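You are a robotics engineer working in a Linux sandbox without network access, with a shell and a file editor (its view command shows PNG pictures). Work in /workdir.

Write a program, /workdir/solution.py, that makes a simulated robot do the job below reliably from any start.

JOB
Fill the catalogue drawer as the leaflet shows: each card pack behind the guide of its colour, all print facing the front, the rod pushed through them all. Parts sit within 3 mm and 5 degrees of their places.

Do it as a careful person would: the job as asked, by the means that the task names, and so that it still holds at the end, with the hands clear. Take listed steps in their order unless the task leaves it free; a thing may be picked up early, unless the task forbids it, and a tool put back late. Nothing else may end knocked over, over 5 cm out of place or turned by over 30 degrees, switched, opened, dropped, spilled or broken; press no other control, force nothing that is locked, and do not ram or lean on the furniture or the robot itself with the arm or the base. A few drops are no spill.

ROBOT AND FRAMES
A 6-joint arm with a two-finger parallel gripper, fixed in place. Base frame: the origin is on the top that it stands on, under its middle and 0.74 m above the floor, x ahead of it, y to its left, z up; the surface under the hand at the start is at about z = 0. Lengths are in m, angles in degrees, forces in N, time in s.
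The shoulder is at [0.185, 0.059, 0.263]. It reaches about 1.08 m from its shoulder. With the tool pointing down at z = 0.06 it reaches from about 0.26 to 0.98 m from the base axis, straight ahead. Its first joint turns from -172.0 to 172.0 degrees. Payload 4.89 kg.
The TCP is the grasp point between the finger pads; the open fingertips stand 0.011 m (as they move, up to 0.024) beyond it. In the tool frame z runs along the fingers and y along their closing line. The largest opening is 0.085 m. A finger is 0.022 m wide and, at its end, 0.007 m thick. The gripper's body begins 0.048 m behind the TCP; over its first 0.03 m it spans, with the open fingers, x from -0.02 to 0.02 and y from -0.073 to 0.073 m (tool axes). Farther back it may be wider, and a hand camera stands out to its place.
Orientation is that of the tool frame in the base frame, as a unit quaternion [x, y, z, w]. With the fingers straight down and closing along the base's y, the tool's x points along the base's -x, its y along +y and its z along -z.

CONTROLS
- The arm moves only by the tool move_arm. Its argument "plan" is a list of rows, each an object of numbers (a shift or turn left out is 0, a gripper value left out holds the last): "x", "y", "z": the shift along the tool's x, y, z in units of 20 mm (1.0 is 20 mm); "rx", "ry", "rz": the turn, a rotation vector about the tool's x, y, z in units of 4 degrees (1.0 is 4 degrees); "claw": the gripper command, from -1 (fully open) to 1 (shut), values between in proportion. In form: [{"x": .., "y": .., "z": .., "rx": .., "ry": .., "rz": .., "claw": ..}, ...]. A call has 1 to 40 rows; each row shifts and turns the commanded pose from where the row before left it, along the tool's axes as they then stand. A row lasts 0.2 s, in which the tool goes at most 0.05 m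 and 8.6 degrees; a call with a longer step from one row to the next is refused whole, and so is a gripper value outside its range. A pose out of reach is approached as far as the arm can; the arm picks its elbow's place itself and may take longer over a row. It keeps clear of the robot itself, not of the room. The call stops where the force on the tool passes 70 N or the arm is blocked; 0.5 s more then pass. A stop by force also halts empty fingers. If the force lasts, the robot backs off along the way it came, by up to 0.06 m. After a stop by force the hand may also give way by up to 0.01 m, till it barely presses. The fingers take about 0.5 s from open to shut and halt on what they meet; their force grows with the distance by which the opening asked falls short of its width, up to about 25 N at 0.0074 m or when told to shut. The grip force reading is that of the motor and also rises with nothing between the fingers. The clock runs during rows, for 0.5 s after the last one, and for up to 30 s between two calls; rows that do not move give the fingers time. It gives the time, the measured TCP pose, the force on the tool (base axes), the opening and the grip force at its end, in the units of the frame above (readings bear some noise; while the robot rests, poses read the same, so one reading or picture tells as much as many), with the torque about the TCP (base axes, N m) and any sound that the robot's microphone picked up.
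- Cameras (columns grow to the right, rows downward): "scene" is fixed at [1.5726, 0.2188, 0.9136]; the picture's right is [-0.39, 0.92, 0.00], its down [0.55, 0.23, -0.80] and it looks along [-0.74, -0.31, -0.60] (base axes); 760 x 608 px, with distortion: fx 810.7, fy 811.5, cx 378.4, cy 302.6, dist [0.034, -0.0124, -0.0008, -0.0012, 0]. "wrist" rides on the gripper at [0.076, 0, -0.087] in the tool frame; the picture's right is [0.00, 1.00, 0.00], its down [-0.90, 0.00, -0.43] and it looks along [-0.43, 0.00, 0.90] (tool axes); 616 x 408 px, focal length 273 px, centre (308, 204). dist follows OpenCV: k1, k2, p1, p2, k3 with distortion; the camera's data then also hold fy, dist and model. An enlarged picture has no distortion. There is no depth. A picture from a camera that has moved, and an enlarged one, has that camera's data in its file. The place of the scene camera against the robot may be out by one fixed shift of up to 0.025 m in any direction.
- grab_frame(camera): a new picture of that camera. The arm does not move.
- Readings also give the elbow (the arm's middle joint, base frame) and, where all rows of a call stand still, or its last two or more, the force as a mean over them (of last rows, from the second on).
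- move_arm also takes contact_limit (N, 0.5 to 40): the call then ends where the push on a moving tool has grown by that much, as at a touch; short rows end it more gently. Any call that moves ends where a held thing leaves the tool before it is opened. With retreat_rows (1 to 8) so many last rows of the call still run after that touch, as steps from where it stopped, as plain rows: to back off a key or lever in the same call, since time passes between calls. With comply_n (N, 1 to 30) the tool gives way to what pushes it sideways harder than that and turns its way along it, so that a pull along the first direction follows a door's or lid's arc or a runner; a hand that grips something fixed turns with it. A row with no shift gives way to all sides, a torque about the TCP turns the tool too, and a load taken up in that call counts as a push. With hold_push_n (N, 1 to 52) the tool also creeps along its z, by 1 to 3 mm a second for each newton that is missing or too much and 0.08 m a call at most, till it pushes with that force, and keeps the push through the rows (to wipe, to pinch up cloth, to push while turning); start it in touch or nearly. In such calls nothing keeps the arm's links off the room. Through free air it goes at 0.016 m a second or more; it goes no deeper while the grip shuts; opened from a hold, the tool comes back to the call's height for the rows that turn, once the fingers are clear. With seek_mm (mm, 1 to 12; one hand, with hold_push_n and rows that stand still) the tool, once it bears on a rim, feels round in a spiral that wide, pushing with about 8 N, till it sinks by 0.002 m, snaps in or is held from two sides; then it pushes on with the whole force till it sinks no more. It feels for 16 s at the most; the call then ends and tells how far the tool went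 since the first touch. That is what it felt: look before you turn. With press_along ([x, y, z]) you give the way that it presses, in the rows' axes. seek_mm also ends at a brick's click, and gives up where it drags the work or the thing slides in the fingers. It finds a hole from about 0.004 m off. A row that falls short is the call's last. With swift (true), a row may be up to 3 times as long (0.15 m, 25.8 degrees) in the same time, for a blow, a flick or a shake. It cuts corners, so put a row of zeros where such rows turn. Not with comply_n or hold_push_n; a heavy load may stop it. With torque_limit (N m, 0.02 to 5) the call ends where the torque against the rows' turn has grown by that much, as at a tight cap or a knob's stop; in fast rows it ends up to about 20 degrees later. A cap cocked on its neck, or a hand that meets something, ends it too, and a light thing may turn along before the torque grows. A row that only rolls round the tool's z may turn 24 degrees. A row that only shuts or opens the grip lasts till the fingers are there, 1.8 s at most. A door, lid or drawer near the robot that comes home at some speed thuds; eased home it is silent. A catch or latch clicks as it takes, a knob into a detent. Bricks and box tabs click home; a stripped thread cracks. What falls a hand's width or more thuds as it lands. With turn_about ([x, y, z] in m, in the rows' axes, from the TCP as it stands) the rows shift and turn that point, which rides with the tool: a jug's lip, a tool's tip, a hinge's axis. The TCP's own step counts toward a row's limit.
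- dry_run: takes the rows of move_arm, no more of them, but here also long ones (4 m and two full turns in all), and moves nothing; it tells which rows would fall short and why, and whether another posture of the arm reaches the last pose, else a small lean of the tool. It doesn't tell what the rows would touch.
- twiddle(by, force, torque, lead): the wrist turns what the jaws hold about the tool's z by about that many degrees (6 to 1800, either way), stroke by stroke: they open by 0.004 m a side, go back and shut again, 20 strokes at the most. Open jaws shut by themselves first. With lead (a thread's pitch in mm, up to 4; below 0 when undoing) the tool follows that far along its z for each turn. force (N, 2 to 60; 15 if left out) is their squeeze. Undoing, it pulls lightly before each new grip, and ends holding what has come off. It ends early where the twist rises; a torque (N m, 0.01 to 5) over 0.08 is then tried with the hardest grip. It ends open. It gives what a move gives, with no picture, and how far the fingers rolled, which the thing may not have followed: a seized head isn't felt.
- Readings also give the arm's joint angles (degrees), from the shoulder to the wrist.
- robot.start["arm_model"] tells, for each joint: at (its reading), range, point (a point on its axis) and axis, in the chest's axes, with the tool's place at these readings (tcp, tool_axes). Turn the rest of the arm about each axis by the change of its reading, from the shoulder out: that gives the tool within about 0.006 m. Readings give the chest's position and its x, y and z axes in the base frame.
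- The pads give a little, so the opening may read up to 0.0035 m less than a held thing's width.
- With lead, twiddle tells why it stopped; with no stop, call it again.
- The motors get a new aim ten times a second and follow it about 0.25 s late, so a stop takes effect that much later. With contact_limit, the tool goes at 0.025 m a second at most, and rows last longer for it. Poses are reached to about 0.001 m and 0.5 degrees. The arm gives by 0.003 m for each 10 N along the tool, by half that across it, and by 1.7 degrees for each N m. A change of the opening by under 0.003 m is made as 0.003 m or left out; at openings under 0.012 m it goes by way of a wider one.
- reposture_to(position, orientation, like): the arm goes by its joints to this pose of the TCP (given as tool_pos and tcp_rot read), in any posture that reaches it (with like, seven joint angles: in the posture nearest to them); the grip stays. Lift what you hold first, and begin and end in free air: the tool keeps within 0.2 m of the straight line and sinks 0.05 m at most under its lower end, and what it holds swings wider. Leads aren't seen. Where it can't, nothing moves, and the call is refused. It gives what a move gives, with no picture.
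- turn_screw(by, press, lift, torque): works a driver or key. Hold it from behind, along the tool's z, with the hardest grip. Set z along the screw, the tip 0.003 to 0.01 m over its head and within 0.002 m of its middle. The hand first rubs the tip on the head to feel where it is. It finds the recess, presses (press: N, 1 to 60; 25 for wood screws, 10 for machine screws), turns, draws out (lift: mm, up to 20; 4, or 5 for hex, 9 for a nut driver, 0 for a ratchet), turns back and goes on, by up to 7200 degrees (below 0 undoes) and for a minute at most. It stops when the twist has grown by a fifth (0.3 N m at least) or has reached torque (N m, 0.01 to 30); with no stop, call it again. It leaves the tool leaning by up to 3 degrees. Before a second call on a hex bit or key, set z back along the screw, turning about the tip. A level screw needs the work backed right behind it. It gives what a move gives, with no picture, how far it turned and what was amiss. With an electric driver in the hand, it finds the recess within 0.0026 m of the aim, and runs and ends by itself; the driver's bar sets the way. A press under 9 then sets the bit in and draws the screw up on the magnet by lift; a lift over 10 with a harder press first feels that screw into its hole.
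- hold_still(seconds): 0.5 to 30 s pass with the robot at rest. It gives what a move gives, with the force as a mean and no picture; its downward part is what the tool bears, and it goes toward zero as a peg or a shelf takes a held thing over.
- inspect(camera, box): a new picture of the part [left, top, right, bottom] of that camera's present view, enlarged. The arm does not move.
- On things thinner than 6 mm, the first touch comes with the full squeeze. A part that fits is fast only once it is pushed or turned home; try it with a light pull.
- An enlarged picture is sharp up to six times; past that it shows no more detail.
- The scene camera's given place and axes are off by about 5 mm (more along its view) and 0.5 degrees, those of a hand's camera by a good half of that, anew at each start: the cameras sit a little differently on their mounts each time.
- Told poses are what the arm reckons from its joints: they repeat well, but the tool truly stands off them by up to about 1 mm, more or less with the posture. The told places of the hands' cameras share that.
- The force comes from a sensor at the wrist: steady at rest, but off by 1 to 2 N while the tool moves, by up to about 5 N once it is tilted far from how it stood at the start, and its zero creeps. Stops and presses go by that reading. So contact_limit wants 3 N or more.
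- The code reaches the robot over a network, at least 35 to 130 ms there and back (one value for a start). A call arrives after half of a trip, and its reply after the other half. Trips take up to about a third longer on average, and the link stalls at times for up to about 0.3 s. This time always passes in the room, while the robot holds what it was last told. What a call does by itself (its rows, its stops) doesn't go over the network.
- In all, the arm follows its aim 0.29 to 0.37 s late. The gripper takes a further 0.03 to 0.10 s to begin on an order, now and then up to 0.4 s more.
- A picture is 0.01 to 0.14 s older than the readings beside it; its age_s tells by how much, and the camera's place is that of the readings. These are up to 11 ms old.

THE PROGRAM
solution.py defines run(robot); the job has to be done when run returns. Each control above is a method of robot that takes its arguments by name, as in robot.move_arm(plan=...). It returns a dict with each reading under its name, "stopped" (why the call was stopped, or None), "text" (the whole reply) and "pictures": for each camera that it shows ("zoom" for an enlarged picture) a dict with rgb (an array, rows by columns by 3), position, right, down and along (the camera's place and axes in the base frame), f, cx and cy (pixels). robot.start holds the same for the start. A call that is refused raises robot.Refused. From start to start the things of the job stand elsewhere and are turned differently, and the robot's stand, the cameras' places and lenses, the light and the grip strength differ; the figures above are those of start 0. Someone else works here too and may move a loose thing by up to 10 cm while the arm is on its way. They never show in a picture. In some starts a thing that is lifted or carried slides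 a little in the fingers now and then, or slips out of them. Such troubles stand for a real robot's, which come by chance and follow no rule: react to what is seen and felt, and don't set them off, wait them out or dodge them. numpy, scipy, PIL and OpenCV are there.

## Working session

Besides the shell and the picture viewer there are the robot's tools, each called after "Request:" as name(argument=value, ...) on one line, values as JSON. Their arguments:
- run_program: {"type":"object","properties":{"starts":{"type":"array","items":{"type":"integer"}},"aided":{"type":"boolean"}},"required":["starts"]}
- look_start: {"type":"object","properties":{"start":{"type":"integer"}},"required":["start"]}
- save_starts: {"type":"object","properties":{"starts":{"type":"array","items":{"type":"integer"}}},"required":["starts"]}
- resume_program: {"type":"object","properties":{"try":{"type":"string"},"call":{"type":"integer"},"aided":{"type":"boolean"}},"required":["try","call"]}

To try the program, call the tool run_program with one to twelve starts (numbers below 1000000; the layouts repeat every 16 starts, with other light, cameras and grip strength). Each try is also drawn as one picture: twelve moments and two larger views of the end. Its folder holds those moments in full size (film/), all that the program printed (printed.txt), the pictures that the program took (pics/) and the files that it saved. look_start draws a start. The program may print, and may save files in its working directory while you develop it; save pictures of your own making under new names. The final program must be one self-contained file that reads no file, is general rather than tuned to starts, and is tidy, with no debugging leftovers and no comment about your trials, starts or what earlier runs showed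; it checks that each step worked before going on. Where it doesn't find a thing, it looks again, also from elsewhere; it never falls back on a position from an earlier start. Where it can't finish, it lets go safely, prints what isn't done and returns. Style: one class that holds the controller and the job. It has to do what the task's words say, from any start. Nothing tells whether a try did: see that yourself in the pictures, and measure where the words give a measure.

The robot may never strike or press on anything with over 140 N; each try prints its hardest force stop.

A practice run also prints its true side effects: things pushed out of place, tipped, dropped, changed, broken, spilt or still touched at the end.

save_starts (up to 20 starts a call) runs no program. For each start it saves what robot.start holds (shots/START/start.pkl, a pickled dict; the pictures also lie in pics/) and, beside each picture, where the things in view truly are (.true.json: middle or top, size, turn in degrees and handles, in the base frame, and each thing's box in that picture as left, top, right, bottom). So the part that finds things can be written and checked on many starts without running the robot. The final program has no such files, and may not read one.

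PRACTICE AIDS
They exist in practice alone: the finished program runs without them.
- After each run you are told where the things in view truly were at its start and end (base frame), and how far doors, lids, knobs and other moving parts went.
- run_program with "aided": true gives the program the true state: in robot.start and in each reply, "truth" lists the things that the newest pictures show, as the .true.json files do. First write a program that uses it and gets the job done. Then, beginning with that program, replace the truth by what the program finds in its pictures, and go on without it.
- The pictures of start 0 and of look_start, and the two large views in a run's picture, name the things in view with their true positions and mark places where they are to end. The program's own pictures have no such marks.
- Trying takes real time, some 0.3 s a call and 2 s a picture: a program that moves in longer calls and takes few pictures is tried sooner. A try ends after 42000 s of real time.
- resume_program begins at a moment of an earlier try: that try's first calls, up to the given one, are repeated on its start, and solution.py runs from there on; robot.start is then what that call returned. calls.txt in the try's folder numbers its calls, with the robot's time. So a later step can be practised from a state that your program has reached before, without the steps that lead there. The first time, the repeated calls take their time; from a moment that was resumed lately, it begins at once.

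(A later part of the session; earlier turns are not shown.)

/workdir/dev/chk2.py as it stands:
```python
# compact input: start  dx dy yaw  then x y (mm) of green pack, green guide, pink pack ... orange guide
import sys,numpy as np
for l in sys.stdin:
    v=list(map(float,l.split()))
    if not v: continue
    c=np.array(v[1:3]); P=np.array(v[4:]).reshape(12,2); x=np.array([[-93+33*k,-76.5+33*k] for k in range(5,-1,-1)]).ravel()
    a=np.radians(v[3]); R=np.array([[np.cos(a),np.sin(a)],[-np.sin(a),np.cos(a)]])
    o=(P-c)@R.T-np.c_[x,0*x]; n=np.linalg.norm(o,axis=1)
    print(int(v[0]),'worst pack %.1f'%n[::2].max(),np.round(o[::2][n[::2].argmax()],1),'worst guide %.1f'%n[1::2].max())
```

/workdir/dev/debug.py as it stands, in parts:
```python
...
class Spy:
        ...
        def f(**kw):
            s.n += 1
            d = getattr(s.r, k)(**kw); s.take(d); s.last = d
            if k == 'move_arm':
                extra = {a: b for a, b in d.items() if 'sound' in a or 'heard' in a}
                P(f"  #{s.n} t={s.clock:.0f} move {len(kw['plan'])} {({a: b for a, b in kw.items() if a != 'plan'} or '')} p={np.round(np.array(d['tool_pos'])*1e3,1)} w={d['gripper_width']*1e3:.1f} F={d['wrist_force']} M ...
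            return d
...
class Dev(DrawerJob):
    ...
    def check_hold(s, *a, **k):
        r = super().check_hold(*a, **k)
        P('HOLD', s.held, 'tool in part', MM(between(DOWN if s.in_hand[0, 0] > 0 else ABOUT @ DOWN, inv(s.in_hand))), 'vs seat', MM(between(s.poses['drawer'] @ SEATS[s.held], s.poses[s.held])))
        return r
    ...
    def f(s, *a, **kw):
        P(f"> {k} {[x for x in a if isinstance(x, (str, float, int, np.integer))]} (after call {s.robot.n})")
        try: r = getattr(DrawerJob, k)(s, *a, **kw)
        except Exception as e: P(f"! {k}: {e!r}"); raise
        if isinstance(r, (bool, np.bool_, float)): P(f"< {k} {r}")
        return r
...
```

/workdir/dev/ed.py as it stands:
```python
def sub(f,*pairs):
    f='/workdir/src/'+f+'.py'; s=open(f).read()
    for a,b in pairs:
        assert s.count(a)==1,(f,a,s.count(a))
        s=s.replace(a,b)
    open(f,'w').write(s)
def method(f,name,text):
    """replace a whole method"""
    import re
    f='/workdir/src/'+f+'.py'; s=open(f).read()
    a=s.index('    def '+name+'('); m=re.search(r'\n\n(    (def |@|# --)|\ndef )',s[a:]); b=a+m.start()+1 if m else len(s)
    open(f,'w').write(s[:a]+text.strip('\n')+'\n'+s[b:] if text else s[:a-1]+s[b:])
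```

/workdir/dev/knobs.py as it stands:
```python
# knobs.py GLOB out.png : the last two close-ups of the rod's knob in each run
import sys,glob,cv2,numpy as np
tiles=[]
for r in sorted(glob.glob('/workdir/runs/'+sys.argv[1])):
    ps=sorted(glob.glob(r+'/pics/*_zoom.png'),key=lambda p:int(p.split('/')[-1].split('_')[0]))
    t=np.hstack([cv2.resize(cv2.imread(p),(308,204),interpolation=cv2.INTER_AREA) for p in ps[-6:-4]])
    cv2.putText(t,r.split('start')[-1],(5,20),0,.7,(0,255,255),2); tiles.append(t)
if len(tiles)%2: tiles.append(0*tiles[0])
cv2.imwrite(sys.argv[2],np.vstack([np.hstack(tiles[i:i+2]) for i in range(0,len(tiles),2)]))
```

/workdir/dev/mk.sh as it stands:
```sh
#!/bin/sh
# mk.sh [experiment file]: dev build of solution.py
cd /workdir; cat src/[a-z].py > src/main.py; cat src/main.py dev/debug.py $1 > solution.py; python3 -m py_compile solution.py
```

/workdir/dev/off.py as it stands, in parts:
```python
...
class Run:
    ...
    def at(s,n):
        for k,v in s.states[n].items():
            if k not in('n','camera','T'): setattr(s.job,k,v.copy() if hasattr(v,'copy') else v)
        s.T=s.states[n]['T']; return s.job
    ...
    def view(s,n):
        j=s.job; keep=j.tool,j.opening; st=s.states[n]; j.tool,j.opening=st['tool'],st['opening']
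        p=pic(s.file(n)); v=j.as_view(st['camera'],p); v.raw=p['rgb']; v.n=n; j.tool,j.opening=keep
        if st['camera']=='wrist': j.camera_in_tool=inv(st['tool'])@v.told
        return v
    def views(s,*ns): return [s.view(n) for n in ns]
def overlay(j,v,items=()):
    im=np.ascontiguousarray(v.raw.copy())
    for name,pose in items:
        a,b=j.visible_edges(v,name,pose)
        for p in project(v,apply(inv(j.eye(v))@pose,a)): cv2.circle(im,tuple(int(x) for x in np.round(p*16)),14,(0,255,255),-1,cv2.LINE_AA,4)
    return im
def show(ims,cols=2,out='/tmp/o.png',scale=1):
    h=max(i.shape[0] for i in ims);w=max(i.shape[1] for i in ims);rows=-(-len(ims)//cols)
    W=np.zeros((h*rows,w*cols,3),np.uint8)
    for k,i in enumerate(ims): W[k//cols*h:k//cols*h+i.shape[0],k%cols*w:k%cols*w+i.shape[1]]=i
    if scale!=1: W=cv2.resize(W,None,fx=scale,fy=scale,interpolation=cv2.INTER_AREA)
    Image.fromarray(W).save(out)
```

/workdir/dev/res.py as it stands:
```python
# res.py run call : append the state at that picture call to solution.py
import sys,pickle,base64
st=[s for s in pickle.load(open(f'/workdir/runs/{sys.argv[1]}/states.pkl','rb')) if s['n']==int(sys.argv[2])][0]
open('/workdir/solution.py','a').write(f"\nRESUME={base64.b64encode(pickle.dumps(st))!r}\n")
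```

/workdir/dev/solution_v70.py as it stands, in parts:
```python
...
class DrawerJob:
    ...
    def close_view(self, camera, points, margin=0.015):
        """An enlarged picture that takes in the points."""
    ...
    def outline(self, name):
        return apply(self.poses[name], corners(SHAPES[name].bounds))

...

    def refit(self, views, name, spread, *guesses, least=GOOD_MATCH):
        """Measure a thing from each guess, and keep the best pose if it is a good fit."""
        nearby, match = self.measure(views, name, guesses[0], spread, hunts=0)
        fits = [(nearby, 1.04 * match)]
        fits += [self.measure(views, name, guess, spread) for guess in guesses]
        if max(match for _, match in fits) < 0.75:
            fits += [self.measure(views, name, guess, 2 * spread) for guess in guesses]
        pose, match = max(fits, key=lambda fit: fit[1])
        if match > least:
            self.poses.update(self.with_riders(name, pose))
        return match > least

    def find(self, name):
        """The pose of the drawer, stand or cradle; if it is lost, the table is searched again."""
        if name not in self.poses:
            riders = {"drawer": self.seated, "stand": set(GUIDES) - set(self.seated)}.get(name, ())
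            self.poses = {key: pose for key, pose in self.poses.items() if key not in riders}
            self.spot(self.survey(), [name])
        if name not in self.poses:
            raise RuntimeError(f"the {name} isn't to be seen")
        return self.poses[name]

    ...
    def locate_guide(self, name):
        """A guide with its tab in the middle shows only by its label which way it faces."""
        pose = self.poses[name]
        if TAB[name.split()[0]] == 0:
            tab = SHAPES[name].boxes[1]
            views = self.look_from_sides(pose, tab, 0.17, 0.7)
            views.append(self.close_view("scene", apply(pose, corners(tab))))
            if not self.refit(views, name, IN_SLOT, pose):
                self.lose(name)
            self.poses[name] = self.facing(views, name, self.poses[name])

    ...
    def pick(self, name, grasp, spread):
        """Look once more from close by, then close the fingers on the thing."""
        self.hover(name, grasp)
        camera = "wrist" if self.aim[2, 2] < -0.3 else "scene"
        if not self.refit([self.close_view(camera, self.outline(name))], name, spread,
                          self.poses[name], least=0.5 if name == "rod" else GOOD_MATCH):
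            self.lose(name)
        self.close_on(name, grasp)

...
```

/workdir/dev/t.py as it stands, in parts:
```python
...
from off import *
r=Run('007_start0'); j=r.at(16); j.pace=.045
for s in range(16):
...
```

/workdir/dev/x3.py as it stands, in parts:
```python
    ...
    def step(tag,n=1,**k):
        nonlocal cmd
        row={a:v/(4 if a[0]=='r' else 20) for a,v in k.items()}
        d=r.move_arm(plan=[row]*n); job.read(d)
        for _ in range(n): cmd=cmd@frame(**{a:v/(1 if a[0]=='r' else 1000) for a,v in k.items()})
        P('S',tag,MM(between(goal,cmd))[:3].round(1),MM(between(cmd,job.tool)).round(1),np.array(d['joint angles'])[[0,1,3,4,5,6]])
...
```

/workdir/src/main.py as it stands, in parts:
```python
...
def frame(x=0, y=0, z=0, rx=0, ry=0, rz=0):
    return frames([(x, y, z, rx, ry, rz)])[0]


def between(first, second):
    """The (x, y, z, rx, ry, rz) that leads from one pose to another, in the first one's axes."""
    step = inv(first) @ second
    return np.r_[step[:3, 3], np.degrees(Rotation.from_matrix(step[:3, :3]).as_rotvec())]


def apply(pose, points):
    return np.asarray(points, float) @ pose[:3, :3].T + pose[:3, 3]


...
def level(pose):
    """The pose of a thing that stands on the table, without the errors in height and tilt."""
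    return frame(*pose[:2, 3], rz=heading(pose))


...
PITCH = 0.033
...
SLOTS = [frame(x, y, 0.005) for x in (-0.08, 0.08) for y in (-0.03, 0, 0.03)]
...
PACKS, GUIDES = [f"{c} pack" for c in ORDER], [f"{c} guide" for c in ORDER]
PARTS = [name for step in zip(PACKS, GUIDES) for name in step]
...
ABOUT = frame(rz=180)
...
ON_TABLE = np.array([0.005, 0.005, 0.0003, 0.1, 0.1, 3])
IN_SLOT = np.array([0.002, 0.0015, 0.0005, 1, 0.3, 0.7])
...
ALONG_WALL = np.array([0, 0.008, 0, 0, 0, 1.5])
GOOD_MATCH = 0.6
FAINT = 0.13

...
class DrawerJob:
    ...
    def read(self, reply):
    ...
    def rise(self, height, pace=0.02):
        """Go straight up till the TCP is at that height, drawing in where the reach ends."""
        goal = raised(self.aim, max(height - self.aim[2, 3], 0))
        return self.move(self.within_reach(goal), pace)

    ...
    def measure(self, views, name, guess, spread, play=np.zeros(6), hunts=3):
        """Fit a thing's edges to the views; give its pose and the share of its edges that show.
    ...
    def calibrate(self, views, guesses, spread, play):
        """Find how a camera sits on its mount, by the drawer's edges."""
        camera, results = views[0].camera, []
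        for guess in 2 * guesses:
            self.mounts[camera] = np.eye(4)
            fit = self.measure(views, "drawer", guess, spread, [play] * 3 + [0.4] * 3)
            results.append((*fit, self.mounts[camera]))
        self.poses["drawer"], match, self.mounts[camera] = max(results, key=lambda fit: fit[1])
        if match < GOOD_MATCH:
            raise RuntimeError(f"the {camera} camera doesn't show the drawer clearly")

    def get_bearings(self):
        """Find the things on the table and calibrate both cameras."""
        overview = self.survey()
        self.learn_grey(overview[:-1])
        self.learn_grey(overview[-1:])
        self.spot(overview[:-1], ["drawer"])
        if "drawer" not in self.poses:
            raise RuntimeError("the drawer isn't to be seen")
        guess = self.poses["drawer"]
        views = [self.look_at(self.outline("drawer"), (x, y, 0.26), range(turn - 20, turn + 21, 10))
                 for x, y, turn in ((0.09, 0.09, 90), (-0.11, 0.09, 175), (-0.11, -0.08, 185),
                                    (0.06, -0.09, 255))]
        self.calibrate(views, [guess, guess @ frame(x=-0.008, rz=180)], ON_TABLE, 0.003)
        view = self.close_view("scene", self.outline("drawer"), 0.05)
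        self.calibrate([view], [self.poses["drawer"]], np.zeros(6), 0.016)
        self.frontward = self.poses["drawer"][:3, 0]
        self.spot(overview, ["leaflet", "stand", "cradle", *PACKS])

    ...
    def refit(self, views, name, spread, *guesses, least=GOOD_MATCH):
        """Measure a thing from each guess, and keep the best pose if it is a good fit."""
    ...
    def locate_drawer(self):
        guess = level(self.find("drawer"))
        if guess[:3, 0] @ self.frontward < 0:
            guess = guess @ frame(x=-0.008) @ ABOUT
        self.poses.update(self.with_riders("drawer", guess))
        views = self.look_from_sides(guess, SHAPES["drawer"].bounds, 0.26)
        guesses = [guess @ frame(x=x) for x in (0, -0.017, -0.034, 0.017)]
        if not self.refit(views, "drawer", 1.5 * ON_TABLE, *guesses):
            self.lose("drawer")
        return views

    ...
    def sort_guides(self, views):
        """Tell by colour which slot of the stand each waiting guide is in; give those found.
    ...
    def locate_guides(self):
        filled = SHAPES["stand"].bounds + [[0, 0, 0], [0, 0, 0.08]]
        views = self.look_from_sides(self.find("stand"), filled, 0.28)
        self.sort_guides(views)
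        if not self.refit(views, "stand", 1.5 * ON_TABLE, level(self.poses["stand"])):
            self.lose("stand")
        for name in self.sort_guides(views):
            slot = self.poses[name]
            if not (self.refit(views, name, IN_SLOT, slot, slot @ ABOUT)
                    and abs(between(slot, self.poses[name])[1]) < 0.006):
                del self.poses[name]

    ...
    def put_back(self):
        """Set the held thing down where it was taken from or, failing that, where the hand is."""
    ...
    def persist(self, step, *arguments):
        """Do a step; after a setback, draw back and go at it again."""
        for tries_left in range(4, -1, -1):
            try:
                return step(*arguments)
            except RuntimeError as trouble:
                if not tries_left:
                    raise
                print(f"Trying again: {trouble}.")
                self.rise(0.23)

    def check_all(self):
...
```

```bash
cd /workdir && python3 - <<'E'
import sys; sys.path.insert(0,'dev')
from ed import *
sub('a',('''GOOD_MATCH = 0.6
''','''# The drawer's grooves repeat, so a fit may catch one groove off: it is begun at several places.
DRAWER_SHIFTS = np.array([frame(x=-k * PITCH / 2) for k in (0, 1, 2, -1)])
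GOOD_MATCH = 0.6
'''))
sub('b',
('for guess in 2 * guesses:','for guess in guesses:'),
('''        self.calibrate(views, [guess, guess @ frame(x=-0.008, rz=180)], ON_TABLE, 0.003)
''','''        guesses = [*guess @ DRAWER_SHIFTS, *guess @ frame(x=-0.008, rz=180) @ DRAWER_SHIFTS]
        self.calibrate(views, guesses, ON_TABLE, 0.003)
'''),
('self.calibrate([view], [self.poses["drawer"]], np.zeros(6), 0.016)','self.calibrate([view], 3 * [self.poses["drawer"]], np.zeros(6), 0.016)'),
('''        guesses = [guess @ frame(x=x) for x in (0, -0.017, -0.034, 0.017)]
        if not self.refit(views, "drawer", 1.5 * ON_TABLE, *guesses):''','''        if not self.refit(views, "drawer", 1.5 * ON_TABLE, *guess @ DRAWER_SHIFTS):'''))
sub('e',('''        """Do a step; after a setback, draw back and go at it again."""
        for tries_left in range(4, -1, -1):
            try:
                return step(*arguments)
            except RuntimeError as trouble:
                if not tries_left:
                    raise
                print(f"Trying again: {trouble}.")
                self.rise(0.23)
''','''        """Do a step. After a setback, draw back and go at it again; if it recurs, grip anew."""
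        setbacks = []
        while len(setbacks) < 7:
            try:
                if setbacks:
                    print(f"Trying again: {setbacks[-1]}.")
                    self.rise(0.23)
                    if self.held and setbacks[-1] in setbacks[:-1]:
                        self.put_back()
                return step(*arguments)
            except RuntimeError as trouble:
                setbacks.append(str(trouble))
        raise RuntimeError(setbacks[-1])
'''))
E
awk 'length>100' src/[a-e].py; sed -i "s/007_start0/073_start216/; s/r.at(16)/r.at(17)/" dev/t[345].py
cat > dev/t6.py <<'E'
import sys,re; sys.path.insert(0,'/workdir/dev')
from off import *
emp=[];wh=[]
for d in sorted(glob.glob('/workdir/runs/073*')):
    r=Run(d.split('/')[-1]); L=open(d+'/log.txt').read()
    res=[]
    for ns in sorted({tuple(map(int,x)) for x in re.findall(r'measure drawer pics \[(\d+), (\d+), (\d+), (\d+)\]',L)}):
        V=r.views(*ns); j=r.at(ns[-1]); g=j.poses['drawer']
        try: j.calibrate(V,[*g@DRAWER_SHIFTS,*g@frame(x=-.008,rz=180)@DRAWER_SHIFTS],ON_TABLE,.003); res.append(round(float(norm(j.poses['drawer'][:2,3]-r.T['drawer']['centre'][:2]))*1e3,1))
        except RuntimeError: res.append('FAIL')
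    print(d[-3:],res,end='; ')
    for a,b in sorted({(int(a),int(b)) for a,b in re.findall(r'measure0? stand pics \[(\d+), (\d+)\]',L)}):
        V=r.views(a,b); j=r.at(b); j.sort_guides(V); j.refit(V,'stand',1.5*ON_TABLE,level(j.poses['stand'])); j.sort_guides(V)
        for slot in level(j.poses['stand'])@np.array(SLOTS):
            there=[n for n in GUIDES if n in r.T and norm(np.array(r.T[n]['centre'])-apply(slot,(0,0,.048)))<.012]
            if there and there!=['white guide']: continue
            m=max(f[1]*(abs(between(slot,f[0])[1])<.006) for f in [j.measure(V,'white guide',g,s) for g in (slot,slot@ABOUT) for s in (IN_SLOT,2*IN_SLOT)])
            (wh if there else emp).append(round(float(m),2))
print('\nwhite',sorted(wh),'\nempty',sorted(emp))
E
timeout 560 python3 dev/t6.py
cat > dev/x21.py <<'E'
def experiment(job):
    for name in PARTS[10:]: job.persist(job.file_part, name)
    job.persist(job.thread_rod); job.persist(job.check_all); print(len(job.seated))
E
sh dev/mk.sh dev/x21.py && python3 dev/res.py 073_start213 337
```

```text
213 [0.4]; 214 [0.9, 1.0, 0.9]; 215 [0.1]; 216 [0.5]; 217 [1.5]; 218 [0.7]; 219 [0.5, 0.3, 0.5, 0.4, 0.4]; 220 [0.5]; 221 [0.3]; 222 [0.3]; 223 [1.1]; 224 [0.2]; 
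white [0.87, 0.88, 0.88, 0.9, 0.91, 0.91, 0.91, 0.91, 0.92, 0.92, 0.93, 0.93] 
empty [0.15, 0.15, 0.17, 0.19, 0.21, 0.24, 0.25, 0.25, 0.27, 0.4, 0.4, 0.44]
```

Request:
resume_program(try="073_start213", call=337, aided=true)

```text
start 213: the program ran to its end; ended at 1167 s after 262 calls; force stops 0; side effects: none; picture: runs/074_start213/film.png
truly, at the start (base frame, m): catalogue drawer middle [0.486, -0.33, 0.044], turned 175.0 degrees; green card pack middle [0.752, -0.359, 0.038], turned -179.0 degrees; green guide board middle [0.102, -0.348, 0.053], turned 178.0 degrees; pink card pack middle [0.828, -0.147, 0.038], turned -17.0 degrees; pink guide board middle [0.263, -0.324, 0.053], turned 178.0 degrees; yellow card pack middle [0.736, -0.412, 0.038], turned 174.0 degrees; yellow guide board middle [0.261, -0.384, 0.053], turned 178.0 degrees; blue card pack middle [0.888, -0.5, 0.038], turned -178.0 degrees; blue guide board middle [0.103, -0.318, 0.053], turned 178.0 degrees; white card pack middle [0.717, -0.241, 0.038], turned 36.0 degrees; white guide board middle [0.101, -0.378, 0.053], turned 178.0 degrees; orange card pack middle [0.897, -0.324, 0.038], turned 13.0 degrees; orange guide board middle [0.262, -0.354, 0.053], turned 178.0 degrees; brass drawer rod middle [0.369, -0.134, 0.022], turned 158.0 degrees; rod cradle middle [0.35, -0.126, 0.013], turned 158.0 degrees
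truly, at the end (base frame, m): catalogue drawer middle [0.483, -0.31, 0.044], turned 167.0 degrees; green card pack middle [0.413, -0.293, 0.044], turned -103.0 degrees; green guide board middle [0.397, -0.289, 0.054], turned -103.0 degrees; pink card pack middle [0.444, -0.301, 0.044], turned -103.0 degrees; pink guide board middle [0.429, -0.298, 0.054], turned -103.0 degrees; yellow card pack middle [0.477, -0.309, 0.044], turned -102.0 degrees; yellow guide board middle [0.461, -0.305, 0.054], turned -103.0 degrees; blue card pack middle [0.508, -0.316, 0.044], turned -103.0 degrees; blue guide board middle [0.494, -0.312, 0.054], turned -103.0 degrees; white card pack middle [0.541, -0.324, 0.044], turned -103.0 degrees; white guide board middle [0.526, -0.32, 0.054], turned -103.0 degrees; orange card pack middle [0.573, -0.331, 0.044], turned -103.0 degrees; orange guide board middle [0.557, -0.328, 0.054], turned -103.0 degrees; rod cradle middle [0.35, -0.127, 0.013], turned 157.0 degrees; leaflet middle [0.483, -0.601, 0.133], turned -179.0 degrees; slotted stand middle [0.182, -0.351, 0.011], turned 178.0 degrees
Trying again: the green pack met something on its way down.
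Trying again: the green pack met something on its way down.
Trying again: the green pack met something on its way down.
Trying again: the green pack met something on its way down.
Trying again: the green pack slipped out of the fingers.
Trying again: the green pack met something on its way down.
13
```

```bash
cd /workdir && cp dev/solution_v70.py solution.py; awk "/file_part \['green guide'\]/{exit} 1" runs/074_start213/log.txt | grep -E "^HOLD|feel .* vs seat \[ *-?[0-9]\.|^GRASP|^! (lower|take|pick|lay)|^> lay|^SITS" | cut -c1-150 | sed 's/  */ /g; s/green pack//; s/tool in part//'; grep -E "WORST|TRUE green" runs/074_start213/log.txt
```

```text
HOLD   [-30.14 0.27 -86.91 0.6 -0.13 -0.26] vs seat [ -7.27 -0.44 120.15 -0.4 -0.12 -0.43]
 feel False vs seat [ 0.1 -0.59 24.07 -0.15 -0.17 -0.11]
! lower_pack: RuntimeError('the  met something on its way down')
HOLD   [-30.81 -0.17 -87.61 0.41 1.91 -0.06] vs seat [ -1.93 0.26 118.83 -0.04 1.8 0.05]
 feel False vs seat [ 0.08 0.76 30.64 -0.12 0.4 0.04]
! lower_pack: RuntimeError('the  met something on its way down')
GRASP  [-37.5 0. 63. ] tilt 0.0 dir 1.0
HOLD   [-30.34 0.53 -86.87 0.44 0.02 -0.15] vs seat [ -5.93 -1.17 120.04 -0.74 -0.01 0.03]
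 feel False vs seat [ 0.64 0.99 31.85 -0.02 0.15 -0.06]
! lower_pack: RuntimeError('the  met something on its way down')
 feel False vs seat [ -8.89 333.2 -5.52 0.02 0.19 -75.03]
GRASP  [-37.5 0. 63. ] tilt 0.0 dir 1.0
HOLD   [-31.3 0.08 -86.76 0.23 1.85 -0.27] vs seat [ -8.46 -0.54 117.99 -0.21 2. -0.34]
 feel False vs seat [ 0.98 1.08 31.38 0.03 -0.09 0.14]
! lower_pack: RuntimeError('the  met something on its way down')
 feel False vs seat [ -6.7 326.79 1.08 -0.06 -0.05 -74.81]
GRASP  [-37.5 0. 63. ] tilt 0.0 dir 1.0
! take_part: RuntimeError('the  slipped out of the fingers')
GRASP  [-37.5 0. 63. ] tilt 0.0 dir 1.0
HOLD   [-30.28 0.24 -86.09 0.14 0.1 -0.15] vs seat [ -7.44 -0.82 119.79 -0.43 0.06 -0.4 ]
 feel False vs seat [-0.38 0.33 24.29 0.17 -0.12 0.08]
! lower_pack: RuntimeError('the  met something on its way down')
 feel False vs seat [ -5.57 323.07 -5.41 0.07 0.12 -74.6 ]
GRASP  [-37.5 0. 63. ] tilt 0.0 dir 1.0
HOLD   [-34.51 0.18 -87.48 0.26 8.54 -0.05] vs seat [-16.46 -0.48 112.88 -0.41 8.67 -0.22]
 feel False vs seat [-0.52 0.67 16.43 0.1 -0.09 0.01]
 feel True vs seat [-0.3 0.15 16.28 0.17 0. 0.01]
SITS  True [-0.98 -0.36 0.24 -0.55 -0.2 0.06]
TRUE green pack [-0.58 -0.03  0.    0.19]
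TRUE green guide [-0.82 -0.02 -0.5   0.19]
WORST blue pack [ 0.14 -1.29  0.    0.19] yaw 1.19
```

```bash
cd /workdir && cat > dev/slides.py <<'E'
import sys,glob,re,numpy as np
for g in sys.argv[1:]:
  for d in sorted(glob.glob('/workdir/runs/'+g)):
    out=[];cur=None
    for l in open(d+'/log.txt'):
        v=re.findall(r'-?\d+\.\d*',l)
        if l.startswith('GRASP'): cur=(l.split()[1][:2]+l.split()[2][0],float(v[0]),float(v[3]))
        elif l.startswith('HOLD') and cur:
            x=float(v[0])+23.8*np.sin(np.radians(cur[2])); r=float(v[4])
            if abs(x-cur[1])>2.5 and cur[2]==0: out.append(f"{cur[0]} {cur[1]:.0f}>{x:.0f}/{r:.0f}")
            cur=None
    if out: print(d[-3:],*out,sep='; ')
E
python3 dev/slides.py '055*' '073*'; awk "/GRASP green pack/{f=1} f" runs/073_start213/log.txt | grep -E "^  #" | head -7 | cut -c1-130 | sed 's/  */ /g'
```

```text
161; blp -38>37/0; blg -42>-39/0
162; blg -42>-40/-0
167; blg -42>-40/-0
169; grg -42>-39/-0
173; blp 35>38/-8; grg -42>-39/-0
175; blg -42>-39/0
213; blg -42>-39/-0; grp -38>-30/-0
217; blg -42>-40/0
220; grg -42>44/-0
222; org 42>46/-3; yeg 42>47/-4
 #329 t=601 move 1 p=[ 824. -426.1 181. ] w=32.8 F=[-0.5, 0.4, 1.0] M=[-0.05, -0.09, 0.03] 
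 #330 t=603 move 5 p=[ 788.8 -359.1 128.1] w=32.8 F=[-0.3, 0.4, 1.2] M=[-0.04, -0.07, 0.02] 
 #332 t=606 move 8 {'contact_limit': 4} p=[ 782.2 -359.2 87.9] w=32.8 F=[-0.4, 0.1, 1.0] M=[-0.02, -0.08, 0.04] 
 #333 t=607 move 1 p=[ 782.1 -359.1 87.9] w=24.0 F=[-0.3, 0.2, 1.2] M=[-0.04, -0.14, 0.03] 
 #334 t=609 move 5 p=[ 782. -359. 112.3] w=24.0 F=[-0.9, 0.5, -0.6] M=[-0.06, -0.19, 0.02] 
 #335 t=611 move 7 p=[ 782.3 -359.1 213.9] w=24.0 F=[-0.8, 1.1, -1.0] M=[-0.14, -0.19, 0.01] 
 #336 t=614 move 12 p=[ 421.2 -257.1 213.1] w=24.0 F=[-0.9, 0.7, -0.4] M=[-0.04, -0.16, 0.01] 
```

```bash
cd /workdir && grep "pics \[331\]" runs/073_start213/log.txt | sed 's/  */ /g'; python3 - <<'E'
import glob,re,numpy as np
rows=[]
for d in sorted(glob.glob('/workdir/runs/0[5-7]*')):
    try: L=open(d+'/log.txt').read().split('> pick ')[1:]
    except OSError: continue
    for part in L:
        M=[(float(m[1]),np.linalg.norm(np.array(m[2].split(),float)),m[0]) for m in re.findall(r'measure0? (\w+ ?\w*) pics \[\d+\] match ([\d.]+) moved \[.*?\] ERR \[(.*?)\]',part.split('CLOSE')[0].split('! pick')[0])]
        if len(M)>1: b=max(M[1:]); rows.append((M[0][0],round(M[0][1],1),b[0],round(b[1],1),M[0][2],d[-3:]))
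print(len(rows)); print([tuple(map(str,r)) for r in rows if abs(r[1]-r[3])>2 and r[2]>r[0]*1.0])
print(np.percentile([r[0] for r in rows if r[1]<3],[0,1,5,50]))
E
python3 - <<'E'
import sys; sys.path.insert(0,'/workdir/dev')
from off import *
r=Run('073_start213'); v=r.view(331); j=r.at(331); p=j.poses['green pack']; q=r.at(337)['x'] if 0 else r.states[337]['taken_from']; j=r.at(331)
show([overlay(j,v,[('green pack',p)]),overlay(j,v,[('green pack',q)])],scale=.8)
E
```

```text
measure0 green pack pics [331] match 0.92 moved [ 0.55 -0.02 0.07 0. -0. -0. ] ERR [-0.7 0. 0.3] yaw 0.3 tilt 0 cpu 0.0
measure green pack pics [331] match 0.98 moved [ 6.99 -0.01 0.05 0. 0. 0. ] ERR [-7.2 -0.1 0.3] yaw 0.3 tilt 0 cpu 0.1
422
[('0.09', '57.9', '0.75', '60.1', 'blue guide', '140'), ('0.0', '78.6', '0.04', '49.9', 'pink pack', '140'), ('0.09', '18.5', '0.97', '0.4', 'green pack', '140'), ('0.09', '58.1', '0.81', '61.1', 'blue guide', '140'), ('0.12', '18.5', '0.88', '14.0', 'green pack', '140'), ('0.04', '55.7', '0.25', '51.3', 'pink pack', '167'), ('0.92', '0.8', '0.98', '7.2', 'green pack', '213'), ('0.9', '1.2', '0.97', '7.3', 'green pack', '213'), ('0.89', '1.2', '0.97', '7.5', 'green pack', '213'), ('0.93', '0.4', '0.97', '6.8', 'green pack', '213'), ('0.9', '0.5', '0.96', '6.4', 'green pack', '213'), ('0.91', '0.3', '0.96', '6.7', 'green pack', '213'), ('0.9', '0.2', '0.97', '3.1', 'green guide', '213')]
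[0.59 0.64 0.77 0.94]
```

View /tmp/o.png

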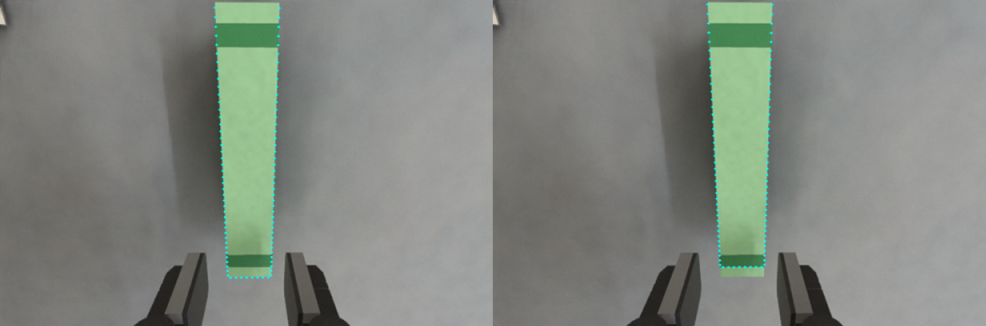

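```bash
cd /workdir && python3 - <<'E'
import sys; sys.path.insert(0,'dev')
from ed import *
sub('b',
('''    def refit(self, views, name, spread, *guesses, least=GOOD_MATCH):
        """Measure a thing from each guess, and keep the best pose if it is a good fit."""
''','''    def refit(self, views, name, spread, *guesses, least=GOOD_MATCH, trust=1.04):
        """Measure a thing from each guess, and keep the best pose if it is a good fit.

        The fit that stays close by the first guess counts trust times as much as the others.
        """
'''),
('fits = [(nearby, 1.04 * match)]','fits = [(nearby, trust * match)]'),
('''    def find(self, name):
''','''    def confirm(self, views, name, spread, *guesses, **options):
        """Like refit, but a fit that has jumped sideways, as onto a neighbour, doesn't count."""
        return (self.refit(views, name, spread, *guesses, **options)
                and abs(between(guesses[0], self.poses[name])[1]) < 0.006)

    def find(self, name):
'''),
('''            slot = self.poses[name]
            if not (self.refit(views, name, IN_SLOT, slot, slot @ ABOUT)
                    and abs(between(slot, self.poses[name])[1]) < 0.006):
''','''            if not self.confirm(views, name, IN_SLOT, self.poses[name], self.poses[name] @ ABOUT):
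'''),
('''            if not self.refit(views, name, IN_SLOT, pose):''','''            if not self.confirm(views, name, IN_SLOT, pose):'''))
sub('c',
('''        if not self.refit([self.close_view(camera, self.outline(name))], name, spread,
                          self.poses[name], least=0.5 if name == "rod" else GOOD_MATCH):
''','''        if not self.confirm([self.close_view(camera, self.outline(name))], name, spread,
                            self.poses[name], least=0.5 if name == "rod" else GOOD_MATCH, trust=1.2):
'''))
E
awk 'length>100' src/[a-e].py; python3 - <<'E'
import sys; sys.path.insert(0,'/workdir/dev')
from ed import *
sub('c',('''        camera = "wrist" if self.aim[2, 2] < -0.3 else "scene"
        if not self.confirm([self.close_view(camera, self.outline(name))], name, spread,
                            self.poses[name], least=0.5 if name == "rod" else GOOD_MATCH, trust=1.2):
''','''        view = self.close_view("wrist" if self.aim[2, 2] < -0.3 else "scene", self.outline(name))
        least = 0.5 if name == "rod" else GOOD_MATCH
        if not self.confirm([view], name, spread, self.poses[name], least=least, trust=1.2):
'''))
E
awk 'length>100' src/[a-e].py; sh dev/mk.sh
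```

```text
                            self.poses[name], least=0.5 if name == "rod" else GOOD_MATCH, trust=1.2):
```

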